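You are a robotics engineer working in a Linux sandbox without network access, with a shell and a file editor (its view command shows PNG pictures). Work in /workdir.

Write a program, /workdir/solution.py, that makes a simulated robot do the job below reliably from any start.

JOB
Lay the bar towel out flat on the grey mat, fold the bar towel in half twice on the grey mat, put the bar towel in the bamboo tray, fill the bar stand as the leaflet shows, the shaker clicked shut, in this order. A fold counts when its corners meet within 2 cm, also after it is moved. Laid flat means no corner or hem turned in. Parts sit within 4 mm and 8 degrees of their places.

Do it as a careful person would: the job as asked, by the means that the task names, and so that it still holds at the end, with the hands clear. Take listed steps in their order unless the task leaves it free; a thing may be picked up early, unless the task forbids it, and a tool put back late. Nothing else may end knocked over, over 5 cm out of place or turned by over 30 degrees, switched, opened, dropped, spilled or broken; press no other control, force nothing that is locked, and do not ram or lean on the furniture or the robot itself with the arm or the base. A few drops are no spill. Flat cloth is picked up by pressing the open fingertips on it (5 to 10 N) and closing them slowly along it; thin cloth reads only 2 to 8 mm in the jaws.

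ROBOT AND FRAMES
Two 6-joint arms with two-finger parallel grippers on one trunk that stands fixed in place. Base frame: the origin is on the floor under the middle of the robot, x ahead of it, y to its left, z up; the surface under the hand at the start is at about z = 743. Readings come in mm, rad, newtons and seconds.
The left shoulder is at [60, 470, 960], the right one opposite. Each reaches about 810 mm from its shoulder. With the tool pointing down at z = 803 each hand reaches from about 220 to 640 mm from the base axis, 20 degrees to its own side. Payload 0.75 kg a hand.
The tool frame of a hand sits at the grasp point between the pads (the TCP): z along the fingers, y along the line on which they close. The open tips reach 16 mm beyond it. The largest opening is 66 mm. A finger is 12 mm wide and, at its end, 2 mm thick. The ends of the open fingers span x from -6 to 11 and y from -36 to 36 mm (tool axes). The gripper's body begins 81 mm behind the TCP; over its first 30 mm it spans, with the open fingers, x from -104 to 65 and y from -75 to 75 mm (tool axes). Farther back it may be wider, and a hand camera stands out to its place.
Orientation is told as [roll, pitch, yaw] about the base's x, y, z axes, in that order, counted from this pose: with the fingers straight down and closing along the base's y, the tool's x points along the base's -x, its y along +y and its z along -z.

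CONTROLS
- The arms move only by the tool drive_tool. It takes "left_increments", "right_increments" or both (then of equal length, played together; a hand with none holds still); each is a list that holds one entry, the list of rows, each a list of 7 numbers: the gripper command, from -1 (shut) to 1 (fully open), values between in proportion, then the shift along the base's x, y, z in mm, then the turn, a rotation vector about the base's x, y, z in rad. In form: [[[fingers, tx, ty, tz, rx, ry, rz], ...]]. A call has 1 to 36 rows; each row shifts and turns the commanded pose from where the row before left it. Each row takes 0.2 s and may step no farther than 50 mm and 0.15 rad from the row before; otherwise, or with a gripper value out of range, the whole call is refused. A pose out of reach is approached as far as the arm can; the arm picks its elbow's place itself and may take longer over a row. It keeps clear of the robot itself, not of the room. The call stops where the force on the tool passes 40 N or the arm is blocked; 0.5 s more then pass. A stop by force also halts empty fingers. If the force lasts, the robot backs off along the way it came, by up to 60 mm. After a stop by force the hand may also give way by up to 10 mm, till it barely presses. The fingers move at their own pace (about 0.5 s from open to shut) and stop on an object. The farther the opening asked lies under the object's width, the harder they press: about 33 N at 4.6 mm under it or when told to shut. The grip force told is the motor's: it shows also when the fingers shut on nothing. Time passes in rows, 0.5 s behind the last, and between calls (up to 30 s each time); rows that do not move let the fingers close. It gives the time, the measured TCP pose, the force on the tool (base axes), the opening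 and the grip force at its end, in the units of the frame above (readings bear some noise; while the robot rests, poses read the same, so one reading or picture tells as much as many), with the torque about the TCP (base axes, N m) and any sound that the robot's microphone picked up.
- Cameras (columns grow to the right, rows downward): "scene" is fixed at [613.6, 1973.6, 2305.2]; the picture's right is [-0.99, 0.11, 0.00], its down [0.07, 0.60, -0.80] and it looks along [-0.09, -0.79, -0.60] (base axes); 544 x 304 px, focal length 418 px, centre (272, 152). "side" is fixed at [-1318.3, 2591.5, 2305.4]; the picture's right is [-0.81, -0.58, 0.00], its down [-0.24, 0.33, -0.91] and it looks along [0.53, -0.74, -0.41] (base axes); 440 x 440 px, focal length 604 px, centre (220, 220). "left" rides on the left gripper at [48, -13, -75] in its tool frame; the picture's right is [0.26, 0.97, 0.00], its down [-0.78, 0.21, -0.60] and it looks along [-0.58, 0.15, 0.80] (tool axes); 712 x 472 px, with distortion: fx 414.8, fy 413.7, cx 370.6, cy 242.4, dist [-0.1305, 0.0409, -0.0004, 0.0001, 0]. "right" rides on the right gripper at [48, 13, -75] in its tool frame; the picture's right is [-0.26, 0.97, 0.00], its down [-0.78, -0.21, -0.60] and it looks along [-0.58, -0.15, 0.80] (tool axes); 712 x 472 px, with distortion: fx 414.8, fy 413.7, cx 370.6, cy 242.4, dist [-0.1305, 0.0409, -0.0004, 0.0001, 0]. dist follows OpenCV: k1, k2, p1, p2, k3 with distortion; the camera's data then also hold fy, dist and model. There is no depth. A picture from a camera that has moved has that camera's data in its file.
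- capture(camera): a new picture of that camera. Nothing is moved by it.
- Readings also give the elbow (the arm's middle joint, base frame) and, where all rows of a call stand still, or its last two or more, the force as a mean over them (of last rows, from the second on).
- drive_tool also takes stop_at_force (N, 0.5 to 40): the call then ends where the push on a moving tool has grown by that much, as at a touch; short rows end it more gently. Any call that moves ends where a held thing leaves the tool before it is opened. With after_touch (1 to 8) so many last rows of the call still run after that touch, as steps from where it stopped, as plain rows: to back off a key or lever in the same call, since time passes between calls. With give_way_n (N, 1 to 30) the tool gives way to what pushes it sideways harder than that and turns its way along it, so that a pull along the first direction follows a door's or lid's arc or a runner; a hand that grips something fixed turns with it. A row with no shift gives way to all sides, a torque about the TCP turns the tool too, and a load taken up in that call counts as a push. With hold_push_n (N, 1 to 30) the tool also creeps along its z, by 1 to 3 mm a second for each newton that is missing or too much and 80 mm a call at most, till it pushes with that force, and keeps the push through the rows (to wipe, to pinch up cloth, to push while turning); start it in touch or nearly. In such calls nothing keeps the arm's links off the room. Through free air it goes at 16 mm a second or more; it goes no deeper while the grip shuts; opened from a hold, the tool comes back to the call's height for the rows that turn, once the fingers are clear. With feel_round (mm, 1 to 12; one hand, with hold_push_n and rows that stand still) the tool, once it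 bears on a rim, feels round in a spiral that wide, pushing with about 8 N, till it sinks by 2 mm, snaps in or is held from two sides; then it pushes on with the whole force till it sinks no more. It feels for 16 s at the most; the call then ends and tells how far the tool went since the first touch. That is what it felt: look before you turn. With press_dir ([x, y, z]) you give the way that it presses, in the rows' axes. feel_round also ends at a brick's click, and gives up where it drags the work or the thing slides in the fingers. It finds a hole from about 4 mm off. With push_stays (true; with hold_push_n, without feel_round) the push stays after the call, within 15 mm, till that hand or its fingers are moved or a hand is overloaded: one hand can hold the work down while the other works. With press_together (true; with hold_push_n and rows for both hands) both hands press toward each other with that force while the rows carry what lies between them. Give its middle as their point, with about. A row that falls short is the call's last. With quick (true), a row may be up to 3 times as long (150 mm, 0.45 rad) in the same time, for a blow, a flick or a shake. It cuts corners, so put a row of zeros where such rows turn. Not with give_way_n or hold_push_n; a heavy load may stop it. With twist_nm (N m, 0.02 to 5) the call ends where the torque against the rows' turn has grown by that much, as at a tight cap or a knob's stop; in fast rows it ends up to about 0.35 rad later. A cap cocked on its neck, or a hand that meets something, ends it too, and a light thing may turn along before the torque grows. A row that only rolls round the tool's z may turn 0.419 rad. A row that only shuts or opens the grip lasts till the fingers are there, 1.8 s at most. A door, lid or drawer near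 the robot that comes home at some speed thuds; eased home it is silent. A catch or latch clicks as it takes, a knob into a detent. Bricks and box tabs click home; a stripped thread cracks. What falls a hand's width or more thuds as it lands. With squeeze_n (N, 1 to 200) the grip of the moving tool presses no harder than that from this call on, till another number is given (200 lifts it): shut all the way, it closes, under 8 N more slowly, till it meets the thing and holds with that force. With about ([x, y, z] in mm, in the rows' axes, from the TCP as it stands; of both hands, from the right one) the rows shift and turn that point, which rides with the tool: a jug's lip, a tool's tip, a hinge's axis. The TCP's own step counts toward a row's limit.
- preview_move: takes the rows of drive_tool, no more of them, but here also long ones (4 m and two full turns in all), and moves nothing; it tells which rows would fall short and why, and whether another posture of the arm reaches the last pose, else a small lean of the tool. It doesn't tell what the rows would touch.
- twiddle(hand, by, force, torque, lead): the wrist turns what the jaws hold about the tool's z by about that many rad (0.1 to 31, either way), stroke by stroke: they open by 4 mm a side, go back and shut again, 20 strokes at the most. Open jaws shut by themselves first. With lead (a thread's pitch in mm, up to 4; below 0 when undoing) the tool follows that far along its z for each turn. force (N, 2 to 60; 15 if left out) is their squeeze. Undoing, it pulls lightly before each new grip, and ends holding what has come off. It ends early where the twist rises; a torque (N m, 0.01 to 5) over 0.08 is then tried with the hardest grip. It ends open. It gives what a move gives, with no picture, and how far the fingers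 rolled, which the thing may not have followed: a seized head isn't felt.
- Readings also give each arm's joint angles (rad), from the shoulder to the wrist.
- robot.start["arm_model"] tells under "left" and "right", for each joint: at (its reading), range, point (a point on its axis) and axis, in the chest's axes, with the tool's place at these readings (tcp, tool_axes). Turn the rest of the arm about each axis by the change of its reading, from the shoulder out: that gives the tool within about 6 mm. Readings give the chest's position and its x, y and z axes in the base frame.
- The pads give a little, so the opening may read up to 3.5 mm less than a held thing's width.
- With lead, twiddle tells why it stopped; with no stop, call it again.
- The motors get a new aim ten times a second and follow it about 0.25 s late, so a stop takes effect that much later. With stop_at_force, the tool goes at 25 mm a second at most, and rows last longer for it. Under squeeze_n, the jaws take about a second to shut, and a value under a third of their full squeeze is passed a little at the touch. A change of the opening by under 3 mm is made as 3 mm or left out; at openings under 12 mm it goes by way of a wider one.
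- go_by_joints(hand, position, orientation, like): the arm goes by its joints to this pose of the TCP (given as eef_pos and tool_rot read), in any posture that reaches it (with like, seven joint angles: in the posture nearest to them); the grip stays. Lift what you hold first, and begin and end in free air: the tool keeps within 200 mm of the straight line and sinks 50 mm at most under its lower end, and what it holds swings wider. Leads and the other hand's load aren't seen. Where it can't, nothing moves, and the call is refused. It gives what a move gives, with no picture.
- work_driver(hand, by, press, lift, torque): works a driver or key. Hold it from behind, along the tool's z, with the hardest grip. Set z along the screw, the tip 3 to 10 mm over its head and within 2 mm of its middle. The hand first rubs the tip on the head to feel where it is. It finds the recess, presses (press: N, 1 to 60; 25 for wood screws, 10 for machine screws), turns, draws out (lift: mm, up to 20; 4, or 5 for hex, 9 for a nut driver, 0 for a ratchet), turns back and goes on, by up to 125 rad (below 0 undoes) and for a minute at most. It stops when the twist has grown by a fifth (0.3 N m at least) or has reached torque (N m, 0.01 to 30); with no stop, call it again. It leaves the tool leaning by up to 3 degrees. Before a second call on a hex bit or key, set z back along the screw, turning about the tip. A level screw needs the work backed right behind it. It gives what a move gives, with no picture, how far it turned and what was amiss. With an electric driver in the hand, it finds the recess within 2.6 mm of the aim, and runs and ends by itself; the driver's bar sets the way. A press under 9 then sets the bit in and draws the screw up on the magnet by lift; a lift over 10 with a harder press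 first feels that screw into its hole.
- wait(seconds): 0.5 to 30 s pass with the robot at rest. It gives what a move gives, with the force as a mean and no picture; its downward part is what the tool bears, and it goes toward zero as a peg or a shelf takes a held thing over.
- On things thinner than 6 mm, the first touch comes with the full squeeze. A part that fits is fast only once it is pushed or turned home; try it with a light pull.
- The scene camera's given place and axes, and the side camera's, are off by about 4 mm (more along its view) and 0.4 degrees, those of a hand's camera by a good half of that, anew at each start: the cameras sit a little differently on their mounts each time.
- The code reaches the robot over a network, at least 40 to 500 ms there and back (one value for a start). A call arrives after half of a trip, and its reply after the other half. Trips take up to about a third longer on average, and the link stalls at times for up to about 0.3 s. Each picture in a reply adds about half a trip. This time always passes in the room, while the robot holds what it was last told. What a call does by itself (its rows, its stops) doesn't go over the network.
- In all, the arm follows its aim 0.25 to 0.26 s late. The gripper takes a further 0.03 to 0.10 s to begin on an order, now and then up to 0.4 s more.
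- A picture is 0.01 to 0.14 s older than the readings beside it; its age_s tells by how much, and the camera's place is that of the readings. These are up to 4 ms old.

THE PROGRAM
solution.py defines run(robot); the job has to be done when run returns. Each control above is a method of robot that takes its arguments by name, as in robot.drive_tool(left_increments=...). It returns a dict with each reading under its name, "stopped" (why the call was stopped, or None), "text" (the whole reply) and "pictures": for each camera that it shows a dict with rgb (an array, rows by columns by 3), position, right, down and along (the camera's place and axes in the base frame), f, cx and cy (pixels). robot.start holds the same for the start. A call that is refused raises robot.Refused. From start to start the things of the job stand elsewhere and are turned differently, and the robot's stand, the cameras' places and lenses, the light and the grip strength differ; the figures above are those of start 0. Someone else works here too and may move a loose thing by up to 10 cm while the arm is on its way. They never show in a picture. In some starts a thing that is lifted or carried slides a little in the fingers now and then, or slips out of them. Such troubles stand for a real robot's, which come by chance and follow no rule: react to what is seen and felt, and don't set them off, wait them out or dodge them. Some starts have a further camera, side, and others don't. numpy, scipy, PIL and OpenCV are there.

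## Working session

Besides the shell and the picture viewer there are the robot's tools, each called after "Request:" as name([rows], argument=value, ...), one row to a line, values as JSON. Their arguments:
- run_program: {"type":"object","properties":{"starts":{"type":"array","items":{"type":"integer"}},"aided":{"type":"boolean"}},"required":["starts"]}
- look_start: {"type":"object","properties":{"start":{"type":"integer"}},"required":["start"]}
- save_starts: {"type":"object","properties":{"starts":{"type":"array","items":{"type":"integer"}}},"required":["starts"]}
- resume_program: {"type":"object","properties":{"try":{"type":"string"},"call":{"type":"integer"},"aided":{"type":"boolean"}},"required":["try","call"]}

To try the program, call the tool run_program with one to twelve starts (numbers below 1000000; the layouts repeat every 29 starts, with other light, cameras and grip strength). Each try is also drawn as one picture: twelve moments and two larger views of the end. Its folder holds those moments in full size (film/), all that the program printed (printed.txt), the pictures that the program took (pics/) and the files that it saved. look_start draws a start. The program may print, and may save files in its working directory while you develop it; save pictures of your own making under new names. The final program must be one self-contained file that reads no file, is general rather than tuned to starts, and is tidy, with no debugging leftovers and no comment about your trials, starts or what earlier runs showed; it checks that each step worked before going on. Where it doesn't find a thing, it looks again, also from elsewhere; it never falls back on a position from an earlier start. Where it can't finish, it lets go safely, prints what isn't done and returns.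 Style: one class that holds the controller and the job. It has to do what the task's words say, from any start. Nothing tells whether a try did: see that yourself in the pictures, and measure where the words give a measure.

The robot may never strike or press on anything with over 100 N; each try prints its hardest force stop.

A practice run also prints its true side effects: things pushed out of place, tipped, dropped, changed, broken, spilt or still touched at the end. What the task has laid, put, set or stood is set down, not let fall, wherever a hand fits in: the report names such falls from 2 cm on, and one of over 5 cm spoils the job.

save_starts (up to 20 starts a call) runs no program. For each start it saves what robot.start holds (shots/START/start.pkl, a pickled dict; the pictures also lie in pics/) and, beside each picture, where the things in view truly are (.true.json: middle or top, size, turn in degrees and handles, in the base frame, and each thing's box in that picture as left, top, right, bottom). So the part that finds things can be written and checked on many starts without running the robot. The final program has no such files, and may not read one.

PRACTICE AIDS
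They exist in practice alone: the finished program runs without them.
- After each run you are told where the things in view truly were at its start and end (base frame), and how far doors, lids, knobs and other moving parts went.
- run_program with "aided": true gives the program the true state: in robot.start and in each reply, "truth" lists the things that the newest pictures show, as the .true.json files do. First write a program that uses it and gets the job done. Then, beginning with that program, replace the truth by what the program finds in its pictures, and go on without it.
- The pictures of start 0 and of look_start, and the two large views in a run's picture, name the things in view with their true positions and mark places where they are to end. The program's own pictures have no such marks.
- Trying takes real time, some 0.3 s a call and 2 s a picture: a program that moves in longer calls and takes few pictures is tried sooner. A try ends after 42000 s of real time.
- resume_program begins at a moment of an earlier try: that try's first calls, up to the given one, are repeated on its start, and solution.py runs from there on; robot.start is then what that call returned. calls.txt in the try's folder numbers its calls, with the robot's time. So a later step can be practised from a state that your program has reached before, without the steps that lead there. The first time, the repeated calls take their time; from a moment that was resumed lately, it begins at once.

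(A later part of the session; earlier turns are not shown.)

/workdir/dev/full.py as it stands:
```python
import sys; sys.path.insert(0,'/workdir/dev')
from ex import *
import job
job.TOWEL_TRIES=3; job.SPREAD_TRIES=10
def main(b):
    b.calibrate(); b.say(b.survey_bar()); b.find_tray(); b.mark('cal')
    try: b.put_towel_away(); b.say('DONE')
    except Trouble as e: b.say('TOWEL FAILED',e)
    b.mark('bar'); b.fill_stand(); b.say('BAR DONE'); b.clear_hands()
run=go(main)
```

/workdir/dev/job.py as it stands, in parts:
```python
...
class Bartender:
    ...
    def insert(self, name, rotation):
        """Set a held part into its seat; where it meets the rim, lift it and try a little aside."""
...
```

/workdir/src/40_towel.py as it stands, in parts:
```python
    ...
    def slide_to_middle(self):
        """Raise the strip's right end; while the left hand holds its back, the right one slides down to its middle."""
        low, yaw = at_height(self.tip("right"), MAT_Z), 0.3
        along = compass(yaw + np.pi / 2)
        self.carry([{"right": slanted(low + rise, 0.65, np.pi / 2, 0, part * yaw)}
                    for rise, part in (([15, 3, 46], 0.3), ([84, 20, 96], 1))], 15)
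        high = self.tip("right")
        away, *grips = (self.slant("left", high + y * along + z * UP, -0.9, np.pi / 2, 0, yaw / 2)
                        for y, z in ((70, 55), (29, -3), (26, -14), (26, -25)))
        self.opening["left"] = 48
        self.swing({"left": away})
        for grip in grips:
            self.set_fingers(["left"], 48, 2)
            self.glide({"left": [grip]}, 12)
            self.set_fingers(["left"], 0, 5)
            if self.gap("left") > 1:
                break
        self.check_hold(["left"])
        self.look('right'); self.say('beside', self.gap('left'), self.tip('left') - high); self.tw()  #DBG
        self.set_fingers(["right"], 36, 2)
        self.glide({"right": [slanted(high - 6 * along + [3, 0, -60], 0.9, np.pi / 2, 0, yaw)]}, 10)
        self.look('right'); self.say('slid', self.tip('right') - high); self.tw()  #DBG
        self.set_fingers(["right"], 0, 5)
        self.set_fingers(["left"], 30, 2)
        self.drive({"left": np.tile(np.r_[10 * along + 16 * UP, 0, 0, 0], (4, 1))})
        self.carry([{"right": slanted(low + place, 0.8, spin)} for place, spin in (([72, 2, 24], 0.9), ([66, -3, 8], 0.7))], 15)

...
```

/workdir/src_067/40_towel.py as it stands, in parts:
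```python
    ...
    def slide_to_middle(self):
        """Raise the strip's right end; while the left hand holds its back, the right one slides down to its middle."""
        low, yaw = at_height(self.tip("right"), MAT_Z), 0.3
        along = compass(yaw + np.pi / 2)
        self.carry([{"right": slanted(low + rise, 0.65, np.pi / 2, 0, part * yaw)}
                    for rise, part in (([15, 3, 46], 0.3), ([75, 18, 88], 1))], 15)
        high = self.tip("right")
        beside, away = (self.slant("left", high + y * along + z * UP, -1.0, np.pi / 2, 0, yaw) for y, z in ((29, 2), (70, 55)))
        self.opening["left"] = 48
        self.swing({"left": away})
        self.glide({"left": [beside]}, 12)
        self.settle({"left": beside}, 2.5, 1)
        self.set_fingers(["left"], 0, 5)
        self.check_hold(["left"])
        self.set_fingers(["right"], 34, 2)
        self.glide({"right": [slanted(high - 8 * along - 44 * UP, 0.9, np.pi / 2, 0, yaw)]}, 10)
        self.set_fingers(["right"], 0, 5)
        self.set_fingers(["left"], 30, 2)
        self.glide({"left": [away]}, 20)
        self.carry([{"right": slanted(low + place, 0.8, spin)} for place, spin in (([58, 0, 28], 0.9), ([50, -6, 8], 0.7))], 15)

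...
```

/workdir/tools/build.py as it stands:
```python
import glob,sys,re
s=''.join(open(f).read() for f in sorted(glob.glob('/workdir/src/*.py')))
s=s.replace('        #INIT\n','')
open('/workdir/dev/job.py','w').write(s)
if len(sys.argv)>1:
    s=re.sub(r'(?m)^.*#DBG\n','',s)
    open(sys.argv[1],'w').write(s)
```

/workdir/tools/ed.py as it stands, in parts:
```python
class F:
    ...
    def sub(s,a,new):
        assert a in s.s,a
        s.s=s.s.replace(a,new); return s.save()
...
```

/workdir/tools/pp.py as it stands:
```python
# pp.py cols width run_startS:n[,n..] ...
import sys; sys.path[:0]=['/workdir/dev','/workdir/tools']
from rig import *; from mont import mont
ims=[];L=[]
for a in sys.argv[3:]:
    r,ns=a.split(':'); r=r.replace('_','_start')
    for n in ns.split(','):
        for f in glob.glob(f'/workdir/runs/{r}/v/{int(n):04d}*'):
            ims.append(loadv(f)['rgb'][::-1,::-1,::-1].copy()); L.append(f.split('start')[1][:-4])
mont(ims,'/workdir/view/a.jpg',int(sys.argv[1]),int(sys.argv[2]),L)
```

```bash
cd /workdir && cat runs/091_start87/out.txt; ls runs/091_start87/v | tr '\n' ' '; python3 tools/pp.py 3 520 091_87:223,229,232,235,236,238,241,244,249
```

```text
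[225] start [ -56.3 -334.9   66.2] [[-9, -6, 4], [-9, -5, 1], [4, -368, 70], [3, -360, 68]]
[228] 0.12 90 0.42 [ -52.2 -301.3   93.9] [[-9, -6, 4], [-9, -5, 1], [4, -338, 104], [7, -321, 103]]
[231] 0.35 120 0.17 [ -58.8 -232.   121.4] [[-9, -6, 4], [-9, -5, 1], [-13, -276, 139], [0, -218, 137]]
[234] 0.6 110 -0.1 [ -61.4 -160.6  112.7] [[-9, -6, 4], [-9, -5, 1], [-1, -141, 133], [-26, -121, 110]]
[237] 0.85 65 -0.36 [-63.7 -89.8  66.3] [[-9, -6, 4], [-9, -5, 1], [-8, -55, 75], [-41, -49, 49]]
[240] 0.92 45 -0.44 [-63.2 -69.3  46.2] [[-9, -6, 4], [-9, -5, 1], [-9, -34, 50], [-35, -35, 25]]
[243] 0.97 30 -0.49 [-63.8 -54.9  31.8] [[-9, -5, 4], [-9, -5, 1], [-12, -20, 32], [-35, -27, 9]]
[246] 1 16 -0.52 [-63.7 -46.8  17.5] [[-9, -5, 4], [-9, -5, 1], [-10, -14, 19], [-35, -27, 7]]
[250] free [-64.7 -12.6  92.3] [[-9, -5, 4], [-9, -4, 1], [-6, -15, 23], [-36, -28, 5]]
[250] MARK end t 509.1
0223_left.pkl 0224_left.pkl 0225_right.pkl 0227_left.pkl 0228_right.pkl 0230_left.pkl 0231_right.pkl 0233_left.pkl 0234_right.pkl 0236_left.pkl 0237_right.pkl 0239_left.pkl 0240_right.pkl 0242_left.pkl 0243_right.pkl 0245_left.pkl 0246_right.pkl 0249_left.pkl 0250_right.pkl 
```

View /workdir/view/a.jpg

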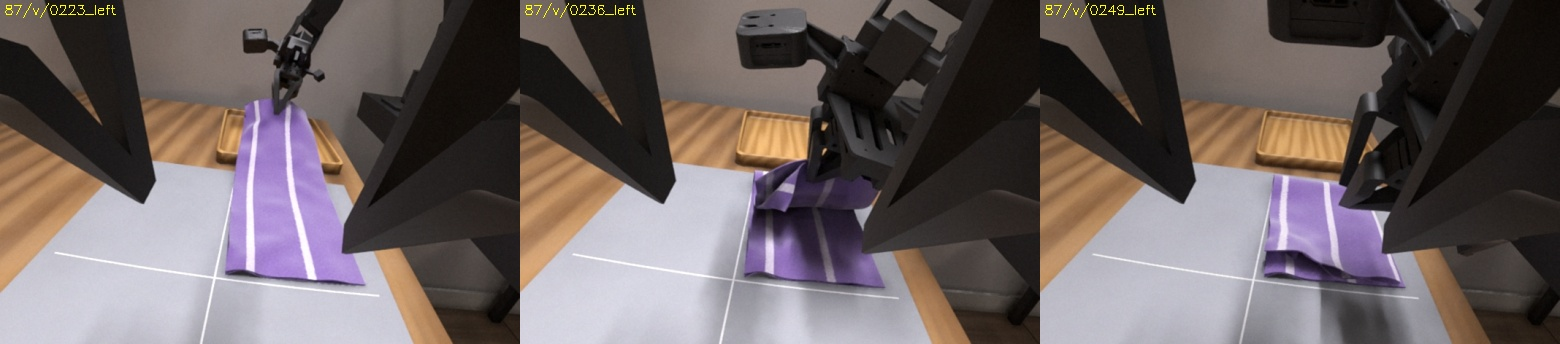

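```bash
cd /workdir && cat > tools/flop.py <<'E'
import sys,re,glob,numpy as np
o=[]
for d in sorted(sum((glob.glob('/workdir/runs/'+g) for g in sys.argv[1:]),[])):
    L=open(d+'/out.txt').read().split('\n')
    def T(i):
        l=next(x for x in L[i:] if 'TRUE' in x); return np.array(eval(l[l.index('[['):l.index(']]')+2]))
    for i,l in enumerate(L):
        if re.match(r'\[\d+\] held \d',l): a,b,g=map(float,l.split()[2:5]); t=T(i); k=np.argsort(t[:,1]); r=k[:2]; r=r[np.argsort(~np.isin(r,far))]; lf=k[2:]; d0=t[r[0]]-t[r[1]]
        if 'MARK flat' in l: far=np.argsort(-tt[:,0])[:2]; sc=eval(L[i-1].split('?')[1].rsplit(' ',1)[0])
        if 'TRUE' in l: tt=T(i)
        if 'left end' in l: t1=T(i)
        if 'flipped' in l: t2=T(i)
        if 'MARK f2' in l:
            t=T(i); m=t[lf].mean(0)*[1,1,0]
            o.append((np.hypot(a,b),'%-8s a%3d b%3d sc%3d%3d d0%3d%3d z%3d%3d fl%3d%3d | L3%4d%4d%3d L4%4d%4d%3d'%(d[15:].replace('start',''),a,b,sc[3],sc[1],*d0[:2],*t1[r,2],*t2[r,2],*(t[r]-m).ravel())))
for x in sorted(o): print(x[1])
E
python3 tools/flop.py '067_*' '068_*' '081_*' '089_*' '090_*'; python3 tools/pp.py 4 480 091_87:227,230,233,239,228,231,234,237
```

```text
68_60    a 58 b 41 sc 80 79 d0 22-25 z 35 31 fl 59 40 | L3   0  27  3 L4 -26  -4 14
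89_74    a 62 b 35 sc 81 81 d0  5-10 z 49 39 fl 34 29 | L3   2  18  2 L4   3   4  5
89_94    a 61 b 36 sc 81 83 d0 -1  1 z 51 49 fl 33 34 | L3   4   7  5 L4   5   3  6
89_92    a 61 b 37 sc 82 86 d0  3  3 z 43 43 fl 29 37 | L3   1  10 11 L4   6   4 14
90_88    a 63 b 34 sc 79 78 d0  2  5 z 64 63 fl 22 28 | L3  -1   6  3 L4  -1   4  7
89_77    a 63 b 35 sc 81 80 d0  2  1 z 49 47 fl 22 33 | L3   3  11  1 L4   3   6  4
90_87    a 63 b 35 sc 83 86 d0 -1 11 z 68 70 fl  8 25 | L3 -27 -23  8 L4   2  -6 23
90_101   a 61 b 39 sc 79 88 d0 -7-10 z 72 55 fl 52 42 | L3   2  16  8 L4  10  -2 10
68_45    a 63 b 36 sc 79 65 d0  0  3 z 48 47 fl 23 29 | L3  -5   8  2 L4  -4   5  6
90_103   a 63 b 36 sc 80 56 d0  3 10 z 61 60 fl 31 36 | L3  -3   0 14 L4   1   2 16
89_98    a 65 b 35 sc 77 84 d0  0 -2 z 54 50 fl 18 33 | L3   2   2  4 L4   4  -1 12
89_95    a 63 b 38 sc 60 83 d0 -4  3 z 48 46 fl 30 31 | L3  -2   0 14 L4   3   0 16
90_102   a 61 b 41 sc 82 82 d0  2  5 z 59 60 fl 20 23 | L3   3  -1 11 L4  -3  -5 10
90_96    a 60 b 44 sc 81 68 d0  2  7 z 59 62 fl 29 36 | L3  19  -8  1 L4  18  -7  3
89_76    a 65 b 36 sc 83 79 d0 15 -5 z 43 31 fl 35 37 | L3   4   8  4 L4   0  -1  9
89_76    a 63 b 38 sc 85 86 d0 -1  1 z 51 49 fl 31 32 | L3   2   3  4 L4   3   0  6
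81_62    a 64 b 37 sc 81 81 d0  8  0 z 47 39 fl 35 52 | L3   6  12  1 L4   3   7  9
90_91    a 63 b 39 sc 86 53 d0  1 -1 z 65 61 fl 42 43 | L3  -1   7  2 L4   1   1  5
89_93    a 64 b 38 sc 47 52 d0 -6  1 z 55 49 fl 20 39 | L3  -8   1  5 L4   0  -3  7
81_59    a 65 b 36 sc 84 83 d0 -2  1 z 52 50 fl 25 26 | L3  -1   1  5 L4   2  -2  5
68_48    a 65 b 38 sc 81 85 d0  3  0 z 49 47 fl 24 29 | L3  -2  14  1 L4  -2   7  7
68_66    a 66 b 35 sc 78 85 d0 -2 -2 z 43 38 fl 27 28 | L3 -11  15  1 L4 -11  10  4
89_75    a 65 b 38 sc 83 72 d0  2 -2 z 50 47 fl 29 36 | L3   3  10  2 L4   3   4  5
90_104   a 66 b 37 sc 83 79 d0  0 -3 z 67 57 fl 29 34 | L3  -5   9  2 L4  -6   4  9
89_94    a 65 b 38 sc 80 89 d0  0  0 z 52 50 fl 31 35 | L3   3   6  4 L4   2   4  5
89_74    a 68 b 34 sc 78 86 d0 -1 -1 z 43 41 fl 21 33 | L3  -1   9  1 L4  -1   6  4
68_47    a 65 b 39 sc 83 74 d0  0  2 z 45 44 fl 28 37 | L3  -6   8  2 L4  -6   6  5
90_97    a 65 b 39 sc 82 62 d0  1  0 z 70 68 fl 24 30 | L3  -2   5  2 L4  -3   2  4
81_67    a 65 b 39 sc 55 87 d0 -2 16 z 60 54 fl 16 36 | L3 -14  -6  5 L4   2  -5 12
90_90    a 64 b 42 sc 80 85 d0  2  7 z 64 68 fl 33 40 | L3   0   2 14 L4   2   2 16
68_46    a 67 b 36 sc 77 85 d0  1 -1 z 49 47 fl 20 28 | L3  -8  11  1 L4  -9   8  3
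81_72    a 67 b 36 sc 83 86 d0  4 -6 z 54 44 fl 36 32 | L3   5   9  1 L4   8  -3  8
81_71    a 67 b 37 sc 76 88 d0  9 -4 z 40 35 fl 44 38 | L3  -1   5  6 L4   0  -6  8
68_65    a 66 b 38 sc 84 71 d0  2 -4 z 44 41 fl 23 26 | L3  -3  15  1 L4  -4  12  3
89_89    a 66 b 38 sc 82 86 d0  1  0 z 41 38 fl 39 41 | L3  -5  17  1 L4  -8  11  4
90_99    a 64 b 42 sc 87 79 d0 -1  8 z 63 63 fl 51 57 | L3  12   0  4 L4  15   1  7
89_93    a 62 b 46 sc 78 77 d0  1  3 z 35 31 fl 53 61 | L3   4   1  4 L4   4  -2  7
90_100   a 65 b 42 sc 77 68 d0  6 -2 z 58 51 fl 28 36 | L3   4   3  4 L4   2  -2  5
81_58    a 67 b 39 sc 85 77 d0 -1 -2 z 55 52 fl 32 31 | L3   0   0  5 L4   2  -5  6
81_73    a 63 b 45 sc 82 83 d0 -2  2 z 44 40 fl 37 37 | L3   8  -7  5 L4  11 -11  6
81_67    a 66 b 42 sc 85 79 d0 -1  1 z 48 45 fl 34 38 | L3   0  -5  4 L4   2  -8  7
81_61    a 67 b 40 sc 80 82 d0  3 -3 z 41 34 fl 25 31 | L3   6   0  3 L4   5  -4  5
68_64    a 65 b 44 sc 83 63 d0  2  5 z 36 34 fl 55 62 | L3  -2  16  1 L4  -1  13  4
67_44    a 71 b 35 sc 68 84 d0-11-14 z 17  5 fl  6 18 | L3  18  17  3 L4 -94 -92 13
81_68    a 69 b 40 sc 80 70 d0 -7 18 z 34 40 fl 25 36 | L3  -9 -37 14 L4   5 -12 16
89_89    a 71 b 38 sc 82 85 d0 21 -2 z 49 34 fl 43 54 | L3   4  20  1 L4 -82 -56 19
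67_43    a 79 b 25 sc 85 85 d0  1  1 z 38 36 fl  5  7 | L3 -44 -31  4 L4   0  -6  3
67_30    a 79 b 31 sc 80 84 d0  2 -3 z 37 35 fl  2  9 | L3   0   8  1 L4  -1   4  4
67_29    a 79 b 29 sc 83 62 d0 -3 -3 z 35 31 fl 16 20 | L3  -3  13  1 L4   0   7  4
67_32    a 76 b 40 sc 82 81 d0 -6 -1 z 40 37 fl  4  5 | L3  -6   5  4 L4  -2   2  4
67_33    a 79 b 36 sc 78 45 d0 -2 -1 z 34 32 fl 13 17 | L3  -6  11  1 L4  -3   5  4
```

View /workdir/view/a.jpg

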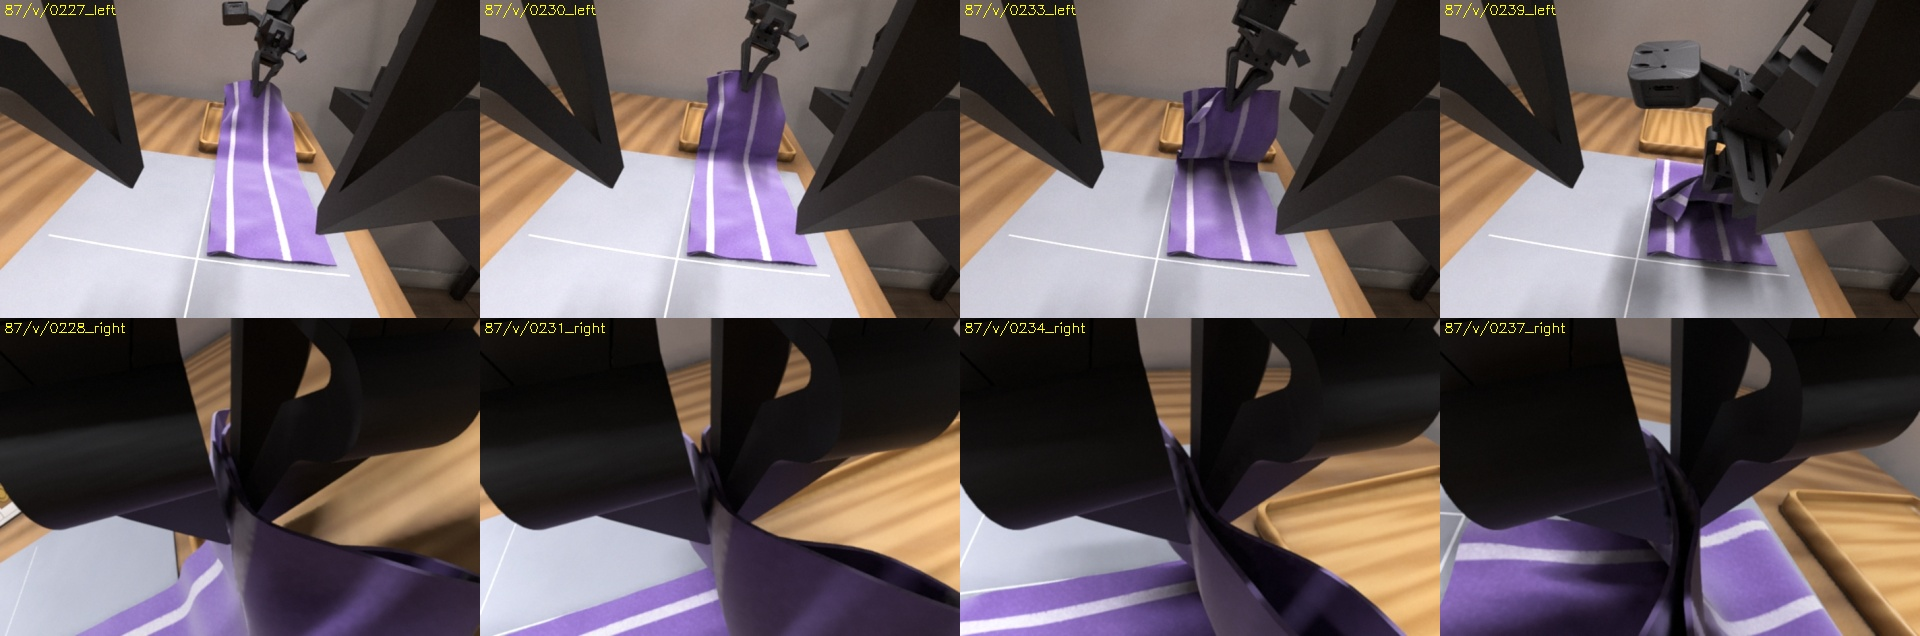

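```bash
cd /workdir && python3 - <<'E'
import sys; sys.path.insert(0,'tools')
from ed import *
f=F('40_towel.py')
f.sub('([84, 20, 96], 1)','([91, 23, 105], 1)').sub('[3, 0, -60]','[3, 0, -69]').sub('(([72, 2, 24], 0.9), ([66, -3, 8], 0.7))','(([81, 2, 24], 0.9), ([75, -3, 8], 0.7))').sub('high - 6 * along','high - 8 * along')
E
python3 tools/build.py; cp dev/full.py solution.py
```

```text
(no output)
```

Request:
run_program(starts=[105,106,116,117,118,119,120,121,122,123,124,125], aided=true)

```text
start 105: the program ran to its end; ended at 713 s after 440 calls; force stops 0; side effects: none; picture: runs/092_start105/film.png
truly, at the start (base frame, mm): bar towel middle [682.0, -431.0, 765.0], its own corners [[706.0, -460.0, 741.0], [779.0, -420.0, 741.0], [739.0, -387.0, 744.0], [640.0, -530.0, 741.0]], 19% lying open; grey mat top [456.0, -30.0, 743.0], turned -90.0 degrees; towel tray top [381.0, -436.0, 746.0], turned -94.0 degrees; bamboo bar stand middle [605.0, 379.0, 755.0], turned -107.0 degrees; gold shaker tin middle [408.0, 406.0, 790.0], turned 114.0 degrees; gold jigger middle [378.0, 308.0, 777.0], turned -118.0 degrees; small bitters bottle middle [387.0, 232.0, 785.0], turned 80.0 degrees; wooden muddler middle [298.0, 314.0, 802.0], turned -79.0 degrees; gold strainer dome middle [477.0, 312.0, 764.0], turned 25.0 degrees; gold shaker cap middle [290.0, 464.0, 751.0], turned 160.0 degrees; bamboo tray middle [381.0, -436.0, 751.0], turned -94.0 degrees
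truly, at the end (base frame, mm): bar towel middle [375.0, -449.0, 750.0], its own corners [[444.0, -364.0, 749.0], [446.0, -365.0, 747.0], [442.0, -362.0, 751.0], [443.0, -363.0, 750.0]], 26% lying open; grey mat top [456.0, -30.0, 743.0], turned -90.0 degrees; towel tray top [381.0, -436.0, 746.0], turned -94.0 degrees; bamboo bar stand middle [605.0, 379.0, 755.0], turned -107.0 degrees; gold shaker tin middle [628.0, 450.0, 798.0], turned 123.0 degrees; gold jigger middle [609.0, 386.0, 785.0], turned -2.0 degrees; small bitters bottle middle [594.0, 337.0, 793.0], turned -107.0 degrees; wooden muddler middle [580.0, 293.0, 810.0], turned -147.0 degrees; gold strainer dome middle [628.0, 450.0, 865.0], turned 44.0 degrees; gold shaker cap middle [628.0, 450.0, 887.0], turned 161.0 degrees; bamboo tray middle [381.0, -436.0, 751.0], turned -94.0 degrees

start 106: the program ran to its end; ended at 676 s after 421 calls; force stops 0; side effects: none; picture: runs/092_start106/film.png
truly, at the start (base frame, mm): bar towel middle [646.0, -349.0, 764.0], its own corners [[657.0, -407.0, 744.0], [748.0, -371.0, 746.0], [688.0, -294.0, 768.0], [567.0, -416.0, 741.0]], 17% lying open; grey mat top [456.0, -30.0, 743.0], turned -90.0 degrees; towel tray top [398.0, -415.0, 746.0], turned -88.0 degrees; bamboo bar stand middle [569.0, 314.0, 755.0], turned 117.0 degrees; gold shaker tin middle [406.0, 412.0, 790.0], turned 36.0 degrees; gold jigger middle [331.0, 254.0, 777.0], turned 169.0 degrees; small bitters bottle middle [531.0, 510.0, 785.0], turned -176.0 degrees; wooden muddler middle [314.0, 373.0, 802.0], turned -67.0 degrees; gold strainer dome middle [424.0, 258.0, 764.0], turned -106.0 degrees; gold shaker cap middle [333.0, 317.0, 751.0],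 turned -151.0 degrees; bamboo tray middle [398.0, -415.0, 751.0], turned -88.0 degrees
truly, at the end (base frame, mm): bar towel middle [399.0, -411.0, 750.0], its own corners [[464.0, -323.0, 752.0], [462.0, -324.0, 747.0], [468.0, -331.0, 754.0], [461.0, -314.0, 752.0]], 27% lying open; grey mat top [456.0, -30.0, 743.0], turned -90.0 degrees; towel tray top [398.0, -415.0, 746.0], turned -88.0 degrees; bamboo bar stand middle [570.0, 314.0, 755.0], turned 117.0 degrees; gold shaker tin middle [604.0, 248.0, 798.0], turned 28.0 degrees; gold jigger middle [574.0, 306.0, 785.0], turned 157.0 degrees; small bitters bottle middle [550.0, 352.0, 793.0], turned 116.0 degrees; wooden muddler middle [529.0, 392.0, 810.0], turned -107.0 degrees; gold strainer dome middle [604.0, 248.0, 865.0], turned -101.0 degrees; gold shaker cap middle [604.0, 248.0, 887.0], turned 112.0 degrees; bamboo tray middle [398.0, -415.0, 751.0], turned -88.0 degrees

start 116: the program ran to its end; ended at 682 s after 441 calls; force stops 0; side effects: none; picture: runs/092_start116/film.png
truly, at the start (base frame, mm): bar towel middle [674.0, -397.0, 763.0], its own corners [[721.0, -451.0, 752.0], [776.0, -385.0, 743.0], [745.0, -347.0, 758.0], [612.0, -490.0, 741.0]], 19% lying open; grey mat top [456.0, -30.0, 743.0], turned -90.0 degrees; towel tray top [392.0, -413.0, 746.0], turned -86.0 degrees; bamboo bar stand middle [597.0, 416.0, 755.0], turned 65.0 degrees; gold shaker tin middle [389.0, 514.0, 790.0], turned -4.0 degrees; gold jigger middle [357.0, 265.0, 777.0], turned -46.0 degrees; small bitters bottle middle [382.0, 429.0, 785.0], turned 95.0 degrees; wooden muddler middle [327.0, 443.0, 802.0], turned -121.0 degrees; gold strainer dome middle [447.0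, 260.0, 764.0], turned -162.0 degrees; gold shaker cap middle [418.0, 361.0, 751.0], turned 12.0 degrees; bamboo tray middle [392.0, -413.0, 751.0], turned -86.0 degrees
truly, at the end (base frame, mm): bar towel middle [391.0, -412.0, 750.0], its own corners [[450.0, -317.0, 749.0], [449.0, -318.0, 747.0], [450.0, -323.0, 752.0], [449.0, -316.0, 750.0]], 26% lying open; grey mat top [456.0, -30.0, 743.0], turned -90.0 degrees; towel tray top [392.0, -413.0, 746.0], turned -86.0 degrees; bamboo bar stand middle [596.0, 416.0, 755.0], turned 65.0 degrees; gold shaker tin middle [565.0, 349.0, 798.0], turned -21.0 degrees; gold jigger middle [594.0, 408.0, 785.0], turned -126.0 degrees; small bitters bottle middle [616.0, 456.0, 793.0], turned 64.0 degrees; wooden muddler middle [634.0, 497.0, 810.0], turned -72.0 degrees; gold strainer dome middle [565.0, 349.0, 865.0], turned -142.0 degrees; bamboo tray middle [392.0, -413.0, 751.0], turned -86.0 degrees

start 117: the program ran to its end; ended at 789 s after 496 calls; force stops 0; side effects: none; picture: runs/092_start117/film.png
truly, at the start (base frame, mm): bar towel middle [650.0, -393.0, 761.0], its own corners [[687.0, -448.0, 741.0], [747.0, -376.0, 745.0], [728.0, -349.0, 749.0], [567.0, -476.0, 741.0]], 19% lying open; grey mat top [456.0, -30.0, 743.0], turned -90.0 degrees; towel tray top [389.0, -443.0, 746.0], turned -94.0 degrees; bamboo bar stand middle [540.0, 317.0, 755.0], turned -4.0 degrees; gold shaker tin middle [551.0, 453.0, 790.0], turned -63.0 degrees; gold jigger middle [271.0, 284.0, 777.0], turned -27.0 degrees; small bitters bottle middle [371.0, 284.0, 785.0], turned 106.0 degrees; wooden muddler middle [351.0, 413.0, 802.0], turned -104.0 degrees; gold strainer dome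 middle [380.0, 490.0, 764.0], turned -163.0 degrees; gold shaker cap middle [298.0, 353.0, 751.0], turned 153.0 degrees; bamboo tray middle [389.0, -443.0, 751.0], turned -94.0 degrees
truly, at the end (base frame, mm): bar towel middle [397.0, -441.0, 750.0], its own corners [[470.0, -359.0, 748.0], [469.0, -359.0, 747.0], [469.0, -361.0, 752.0], [468.0, -352.0, 749.0]], 26% lying open; grey mat top [456.0, -30.0, 743.0], turned -90.0 degrees; towel tray top [389.0, -443.0, 746.0], turned -94.0 degrees; bamboo bar stand middle [540.0, 317.0, 755.0], turned -4.0 degrees; gold shaker tin middle [468.0, 322.0, 798.0], turned -82.0 degrees; gold jigger middle [534.0, 318.0, 785.0], turned -160.0 degrees; small bitters bottle middle [585.0, 314.0, 793.0], turned -6.0 degrees; wooden muddler middle [630.0, 310.0, 810.0], turned -104.0 degrees; gold strainer dome middle [468.0, 322.0, 865.0], turned -95.0 degrees; gold shaker cap middle [468.0, 322.0, 887.0], turned -150.0 degrees; bamboo tray middle [389.0, -443.0, 751.0], turned -94.0 degrees

start 118: the program ran to its end; ended at 1001 s after 623 calls; force stops 0; side effects: none; picture: runs/092_start118/film.png
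truly, at the start (base frame, mm): bar towel middle [650.0, -303.0, 761.0], its own corners [[672.0, -366.0, 741.0], [760.0, -320.0, 753.0], [725.0, -247.0, 741.0], [558.0, -358.0, 741.0]], 18% lying open; grey mat top [456.0, 20.0, 743.0], turned -90.0 degrees; towel tray top [409.0, -406.0, 746.0], turned -90.0 degrees; bamboo bar stand middle [585.0, 359.0, 755.0], turned -103.0 degrees; gold shaker tin middle [473.0, 456.0, 790.0], turned 80.0 degrees; gold jigger middle [283.0, 460.0, 777.0], turned -109.0 degrees; small bitters bottle middle [424.0, 367.0, 785.0], turned -136.0 degrees; wooden muddler middle [399.0, 477.0, 802.0], turned -111.0 degrees; gold strainer dome middle [332.0, 303.0, 764.0], turned 111.0 degrees; gold shaker cap middle [343.0, 389.0, 751.0], turned 114.0 degrees; bamboo tray middle [409.0, -406.0, 751.0], turned -90.0 degrees
truly, at the end (base frame, mm): bar towel middle [407.0, -416.0, 750.0], its own corners [[462.0, -320.0, 748.0], [460.0, -320.0, 747.0], [468.0, -326.0, 750.0], [469.0, -326.0, 748.0]], 26% lying open; grey mat top [456.0, 20.0, 743.0], turned -90.0 degrees; towel tray top [409.0, -412.0, 746.0], turned -89.0 degrees; bamboo bar stand middle [585.0, 359.0, 755.0], turned -103.0 degrees; gold shaker tin middle [603.0, 431.0, 798.0], turned 81.0 degrees; gold jigger middle [588.0, 367.0, 785.0], turned -38.0 degrees; small bitters bottle middle [576.0, 317.0, 793.0], turned -102.0 degrees; wooden muddler middle [567.0, 272.0, 810.0], turned 156.0 degrees; gold strainer dome middle [603.0, 431.0, 865.0], turned 143.0 degrees; gold shaker cap middle [603.0, 431.0, 887.0], turned 96.0 degrees; bamboo tray middle [409.0, -412.0, 751.0], turned -89.0 degrees

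start 119: the program ran to its end; ended at 807 s after 463 calls; force stops 0; side effects: none; picture: runs/092_start119/film.png
truly, at the start (base frame, mm): bar towel middle [665.0, -371.0, 761.0], its own corners [[697.0, -425.0, 742.0], [770.0, -352.0, 757.0], [742.0, -324.0, 757.0], [605.0, -469.0, 741.0]], 20% lying open; grey mat top [456.0, -30.0, 743.0], turned -90.0 degrees; towel tray top [378.0, -436.0, 746.0], turned -92.0 degrees; bamboo bar stand middle [557.0, 428.0, 755.0], turned -5.0 degrees; gold shaker tin middle [366.0, 462.0, 790.0], turned -98.0 degrees; gold jigger middle [291.0, 447.0, 777.0], turned -27.0 degrees; small bitters bottle middle [355.0, 279.0, 785.0], turned -124.0 degrees; wooden muddler middle [297.0, 386.0, 802.0], turned -73.0 degrees; gold strainer dome middle [438.0, 319.0, 764.0], turned -104.0 degrees; gold shaker cap middle [544.0, 309.0, 751.0], turned 163.0 degrees; bamboo tray middle [378.0, -436.0, 751.0], turned -92.0 degrees
truly, at the end (base frame, mm): bar towel middle [377.0, -439.0, 749.0], its own corners [[444.0, -356.0, 751.0], [439.0, -344.0, 751.0], [435.0, -349.0, 749.0], [436.0, -349.0, 747.0]], 26% lying open; grey mat top [456.0, -30.0, 743.0], turned -90.0 degrees; towel tray top [377.0, -441.0, 746.0], turned -92.0 degrees; bamboo bar stand middle [557.0, 428.0, 755.0], turned -5.0 degrees; gold shaker tin middle [484.0, 434.0, 798.0], turned -98.0 degrees; gold jigger middle [549.0, 429.0, 785.0], turned -122.0 degrees; small bitters bottle middle [601.0, 422.0, 793.0], turned -5.0 degrees; wooden muddler middle [645.0, 420.0, 810.0], turned -48.0 degrees; gold strainer dome middle [484.0, 434.0, 865.0], turned -84.0 degrees; gold shaker cap middle [484.0, 434.0, 887.0], turned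 -171.0 degrees; bamboo tray middle [377.0, -441.0, 751.0], turned -92.0 degrees

start 120: the program ran to its end; ended at 883 s after 491 calls; force stops 0; side effects: none; picture: runs/092_start120/film.png
truly, at the start (base frame, mm): bar towel middle [574.0, -377.0, 762.0], its own corners [[602.0, -438.0, 741.0], [679.0, -386.0, 752.0], [619.0, -339.0, 783.0], [503.0, -465.0, 741.0]], 20% lying open; grey mat top [406.0, 20.0, 743.0], turned -90.0 degrees; towel tray top [351.0, -410.0, 746.0], turned -87.0 degrees; bamboo bar stand middle [532.0, 439.0, 755.0], turned -79.0 degrees; gold shaker tin middle [321.0, 516.0, 790.0], turned 97.0 degrees; gold jigger middle [304.0, 293.0, 777.0], turned -1.0 degrees; small bitters bottle middle [261.0, 349.0, 785.0], turned -117.0 degrees; wooden muddler middle [323.0, 364.0, 802.0], turned -93.0 degrees; gold strainer dome middle [423.0, 384.0, 764.0], turned 87.0 degrees; gold shaker cap middle [534.0, 273.0, 751.0], turned 31.0 degrees; bamboo tray middle [351.0, -410.0, 751.0], turned -87.0 degrees
truly, at the end (base frame, mm): bar towel middle [347.0, -414.0, 750.0], its own corners [[399.0, -324.0, 748.0], [397.0, -325.0, 747.0], [400.0, -314.0, 749.0], [402.0, -312.0, 747.0]], 27% lying open; grey mat top [406.0, 20.0, 743.0], turned -90.0 degrees; towel tray top [350.0, -413.0, 746.0], turned -87.0 degrees; bamboo bar stand middle [531.0, 439.0, 755.0], turned -80.0 degrees; gold shaker tin middle [518.0, 513.0, 798.0], turned 82.0 degrees; gold jigger middle [530.0, 446.0, 785.0], turned 173.0 degrees; small bitters bottle middle [540.0, 395.0, 793.0], turned -78.0 degrees; wooden muddler middle [547.0, 351.0, 810.0], turned -153.0 degrees; gold strainer dome middle [518.0, 513.0, 865.0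], turned 125.0 degrees; gold shaker cap middle [518.0, 513.0, 887.0], turned 102.0 degrees; bamboo tray middle [350.0, -413.0, 751.0], turned -87.0 degrees

start 121: the program ran to its end; ended at 889 s after 455 calls; force stops 0; side effects: none; picture: runs/092_start121/film.png
truly, at the start (base frame, mm): bar towel middle [648.0, -414.0, 763.0], its own corners [[668.0, -487.0, 741.0], [753.0, -436.0, 752.0], [682.0, -336.0, 747.0], [584.0, -461.0, 741.0]], 17% lying open; grey mat top [456.0, -30.0, 743.0], turned -90.0 degrees; towel tray top [393.0, -449.0, 746.0], turned -91.0 degrees; bamboo bar stand middle [605.0, 335.0, 755.0], turned 99.0 degrees; gold shaker tin middle [467.0, 451.0, 790.0], turned -12.0 degrees; gold jigger middle [337.0, 256.0, 777.0], turned -60.0 degrees; small bitters bottle middle [395.0, 447.0, 785.0], turned 121.0 degrees; wooden muddler middle [410.0, 381.0, 802.0], turned -84.0 degrees; gold strainer dome middle [499.0, 337.0, 764.0], turned -81.0 degrees; gold shaker cap middle [308.0, 390.0, 751.0], turned 180.0 degrees; bamboo tray middle [393.0, -449.0, 751.0], turned -91.0 degrees
truly, at the end (base frame, mm): bar towel middle [399.0, -456.0, 750.0], its own corners [[460.0, -367.0, 752.0], [459.0, -368.0, 750.0], [471.0, -371.0, 753.0], [465.0, -364.0, 754.0]], 27% lying open; grey mat top [456.0, -30.0, 743.0], turned -90.0 degrees; towel tray top [393.0, -449.0, 746.0], turned -91.0 degrees; bamboo bar stand middle [605.0, 335.0, 755.0], turned 99.0 degrees; gold shaker tin middle [618.0, 262.0, 798.0], turned -51.0 degrees; gold jigger middle [607.0, 328.0, 785.0], turned -102.0 degrees; small bitters bottle middle [598.0, 379.0, 793.0], turned 99.0 degrees; wooden muddler middle [592.0, 423.0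, 810.0], turned -154.0 degrees; gold strainer dome middle [618.0, 262.0, 865.0], turned 169.0 degrees; gold shaker cap middle [618.0, 262.0, 887.0], turned 177.0 degrees; bamboo tray middle [393.0, -449.0, 751.0], turned -91.0 degrees

start 122: the program ran to its end; ended at 878 s after 572 calls; force stops 0; side effects: none; picture: runs/092_start122/film.png
truly, at the start (base frame, mm): bar towel middle [617.0, -292.0, 762.0], its own corners [[663.0, -353.0, 744.0], [723.0, -285.0, 747.0], [682.0, -233.0, 741.0], [563.0, -387.0, 741.0]], 20% lying open; grey mat top [406.0, 20.0, 743.0], turned -90.0 degrees; towel tray top [324.0, -401.0, 746.0], turned -88.0 degrees; bamboo bar stand middle [582.0, 407.0, 755.0], turned -80.0 degrees; gold shaker tin middle [344.0, 326.0, 790.0], turned 48.0 degrees; gold jigger middle [258.0, 311.0, 777.0], turned 94.0 degrees; small bitters bottle middle [446.0, 416.0, 785.0], turned 11.0 degrees; wooden muddler middle [310.0, 413.0, 802.0], turned -106.0 degrees; gold strainer dome middle [389.0, 539.0, 764.0], turned 156.0 degrees; gold shaker cap middle [480.0, 283.0, 751.0], turned 127.0 degrees; bamboo tray middle [324.0, -401.0, 751.0], turned -88.0 degrees
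truly, at the end (base frame, mm): bar towel middle [323.0, -409.0, 749.0], its own corners [[387.0, -325.0, 753.0], [383.0, -316.0, 758.0], [383.0, -317.0, 749.0], [384.0, -317.0, 747.0]], 27% lying open; grey mat top [406.0, 20.0, 743.0], turned -90.0 degrees; towel tray top [323.0, -411.0, 746.0], turned -88.0 degrees; bamboo bar stand middle [582.0, 407.0, 755.0], turned -80.0 degrees; gold shaker tin middle [571.0, 479.0, 798.0], turned 78.0 degrees; gold jigger middle [582.0, 414.0, 785.0], turned -116.0 degrees; small bitters bottle middle [589.0, 362.0, 793.0], turned -85.0 degrees; wooden muddler middle [598.0, 319.0, 810.0], turned -178.0 degrees; gold strainer dome middle [571.0, 479.0, 865.0], turned 146.0 degrees; gold shaker cap middle [571.0, 479.0, 887.0], turned 132.0 degrees; bamboo tray middle [323.0, -411.0, 751.0], turned -88.0 degrees

start 123: the program ran to its end; ended at 775 s after 436 calls; force stops 0; side effects: none; picture: runs/092_start123/film.png
truly, at the start (base frame, mm): bar towel middle [628.0, -363.0, 759.0], its own corners [[649.0, -423.0, 741.0], [735.0, -376.0, 762.0], [731.0, -336.0, 753.0], [536.0, -448.0, 741.0]], 22% lying open; grey mat top [406.0, -30.0, 743.0], turned -90.0 degrees; towel tray top [331.0, -431.0, 746.0], turned -87.0 degrees; bamboo bar stand middle [560.0, 375.0, 755.0], turned -62.0 degrees; gold shaker tin middle [309.0, 459.0, 790.0], turned 8.0 degrees; gold jigger middle [305.0, 235.0, 777.0], turned 109.0 degrees; small bitters bottle middle [520.0, 221.0, 785.0], turned 57.0 degrees; wooden muddler middle [285.0, 357.0, 802.0], turned -82.0 degrees; gold strainer dome middle [362.0, 344.0, 764.0], turned -34.0 degrees; gold shaker cap middle [275.0, 307.0, 751.0], turned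 -90.0 degrees; bamboo tray middle [331.0, -431.0, 751.0], turned -87.0 degrees
truly, at the end (base frame, mm): bar towel middle [333.0, -430.0, 750.0], its own corners [[395.0, -340.0, 748.0], [394.0, -339.0, 747.0], [392.0, -342.0, 751.0], [389.0, -330.0, 748.0]], 26% lying open; grey mat top [406.0, -30.0, 743.0], turned -90.0 degrees; towel tray top [331.0, -431.0, 746.0], turned -87.0 degrees; bamboo bar stand middle [561.0, 375.0, 755.0], turned -62.0 degrees; gold shaker tin middle [526.0, 440.0, 798.0], turned 9.0 degrees; gold jigger middle [557.0, 382.0, 785.0], turned -97.0 degrees; small bitters bottle middle [582.0, 336.0, 793.0], turned -62.0 degrees; wooden muddler middle [603.0, 296.0, 810.0], turned -111.0 degrees; gold strainer dome middle [526.0, 440.0, 865.0], turned 26.0 degrees; gold shaker cap middle [526.0, 440.0, 887.0], turned -133.0 degrees; bamboo tray middle [331.0, -431.0, 751.0], turned -87.0 degrees

start 124: the program ran to its end; ended at 1503 s after 882 calls; force stops 0; side effects: none; picture: runs/092_start124/film.png
truly, at the start (base frame, mm): bar towel middle [627.0, -422.0, 761.0], its own corners [[629.0, -484.0, 741.0], [732.0, -465.0, 750.0], [615.0, -340.0, 744.0], [592.0, -467.0, 741.0]], 18% lying open; grey mat top [456.0, -30.0, 743.0], turned -90.0 degrees; towel tray top [404.0, -452.0, 746.0], turned -91.0 degrees; bamboo bar stand middle [592.0, 238.0, 755.0], turned -8.0 degrees; gold shaker tin middle [385.0, 305.0, 790.0], turned -3.0 degrees; gold jigger middle [288.0, 280.0, 777.0], turned 5.0 degrees; small bitters bottle middle [445.0, 404.0, 785.0], turned -172.0 degrees; wooden muddler middle [355.0, 376.0, 802.0], turned -86.0 degrees; gold strainer dome middle [325.0, 478.0, 764.0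], turned 13.0 degrees; gold shaker cap middle [478.0, 338.0, 751.0], turned 125.0 degrees
truly, at the end (base frame, mm): bar towel middle [408.0, -448.0, 750.0], its own corners [[470.0, -359.0, 747.0], [471.0, -361.0, 748.0], [467.0, -349.0, 751.0], [460.0, -376.0, 763.0]], 26% lying open; grey mat top [456.0, -30.0, 743.0], turned -90.0 degrees; towel tray top [404.0, -452.0, 746.0], turned -91.0 degrees; bamboo bar stand middle [591.0, 238.0, 755.0], turned -8.0 degrees; gold shaker tin middle [518.0, 248.0, 798.0], turned 7.0 degrees; gold jigger middle [583.0, 239.0, 785.0], turned -143.0 degrees; small bitters bottle middle [635.0, 231.0, 793.0], turned -7.0 degrees; wooden muddler middle [681.0, 227.0, 810.0], turned -105.0 degrees; gold strainer dome middle [518.0, 248.0, 865.0], turned -23.0 degrees; gold shaker cap middle [518.0, 248.0, 887.0], turned -155.0 degrees; bamboo tray middle [404.0, -452.0, 751.0], turned -91.0 degrees

start 125: the program ran to its end; ended at 826 s after 455 calls; force stops 0; side effects: none; picture: runs/092_start125/film.png
truly, at the start (base frame, mm): bar towel middle [655.0, -443.0, 762.0], its own corners [[687.0, -516.0, 741.0], [755.0, -463.0, 749.0], [722.0, -380.0, 741.0], [576.0, -517.0, 741.0]], 20% lying open; grey mat top [456.0, -30.0, 743.0], turned -90.0 degrees; towel tray top [390.0, -433.0, 746.0], turned -93.0 degrees; bamboo bar stand middle [623.0, 327.0, 755.0], turned -71.0 degrees; gold shaker tin middle [477.0, 483.0, 790.0], turned 171.0 degrees; gold jigger middle [407.0, 300.0, 777.0], turned -139.0 degrees; small bitters bottle middle [298.0, 330.0, 785.0], turned -141.0 degrees; wooden muddler middle [306.0, 410.0, 802.0], turned -61.0 degrees; gold strainer dome middle [427.0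, 388.0, 764.0], turned 90.0 degrees; gold shaker cap middle [484.0, 257.0, 751.0], turned 93.0 degrees; bamboo tray middle [390.0, -433.0, 751.0], turned -93.0 degrees
truly, at the end (base frame, mm): bar towel middle [402.0, -436.0, 749.0], its own corners [[464.0, -346.0, 749.0], [464.0, -346.0, 747.0], [470.0, -354.0, 751.0], [467.0, -342.0, 750.0]], 26% lying open; grey mat top [456.0, -30.0, 743.0], turned -90.0 degrees; towel tray top [390.0, -438.0, 746.0], turned -92.0 degrees; bamboo bar stand middle [623.0, 327.0, 755.0], turned -71.0 degrees; gold shaker tin middle [601.0, 397.0, 798.0], turned 159.0 degrees; gold jigger middle [621.0, 335.0, 785.0], turned -7.0 degrees; small bitters bottle middle [638.0, 286.0, 793.0], turned -72.0 degrees; wooden muddler middle [653.0, 242.0, 810.0], turned -89.0 degrees; gold strainer dome middle [601.0, 397.0, 865.0], turned 91.0 degrees; gold shaker cap middle [601.0, 397.0, 887.0], turned 119.0 degrees; bamboo tray middle [390.0, -438.0, 751.0], turned -92.0 degrees
```

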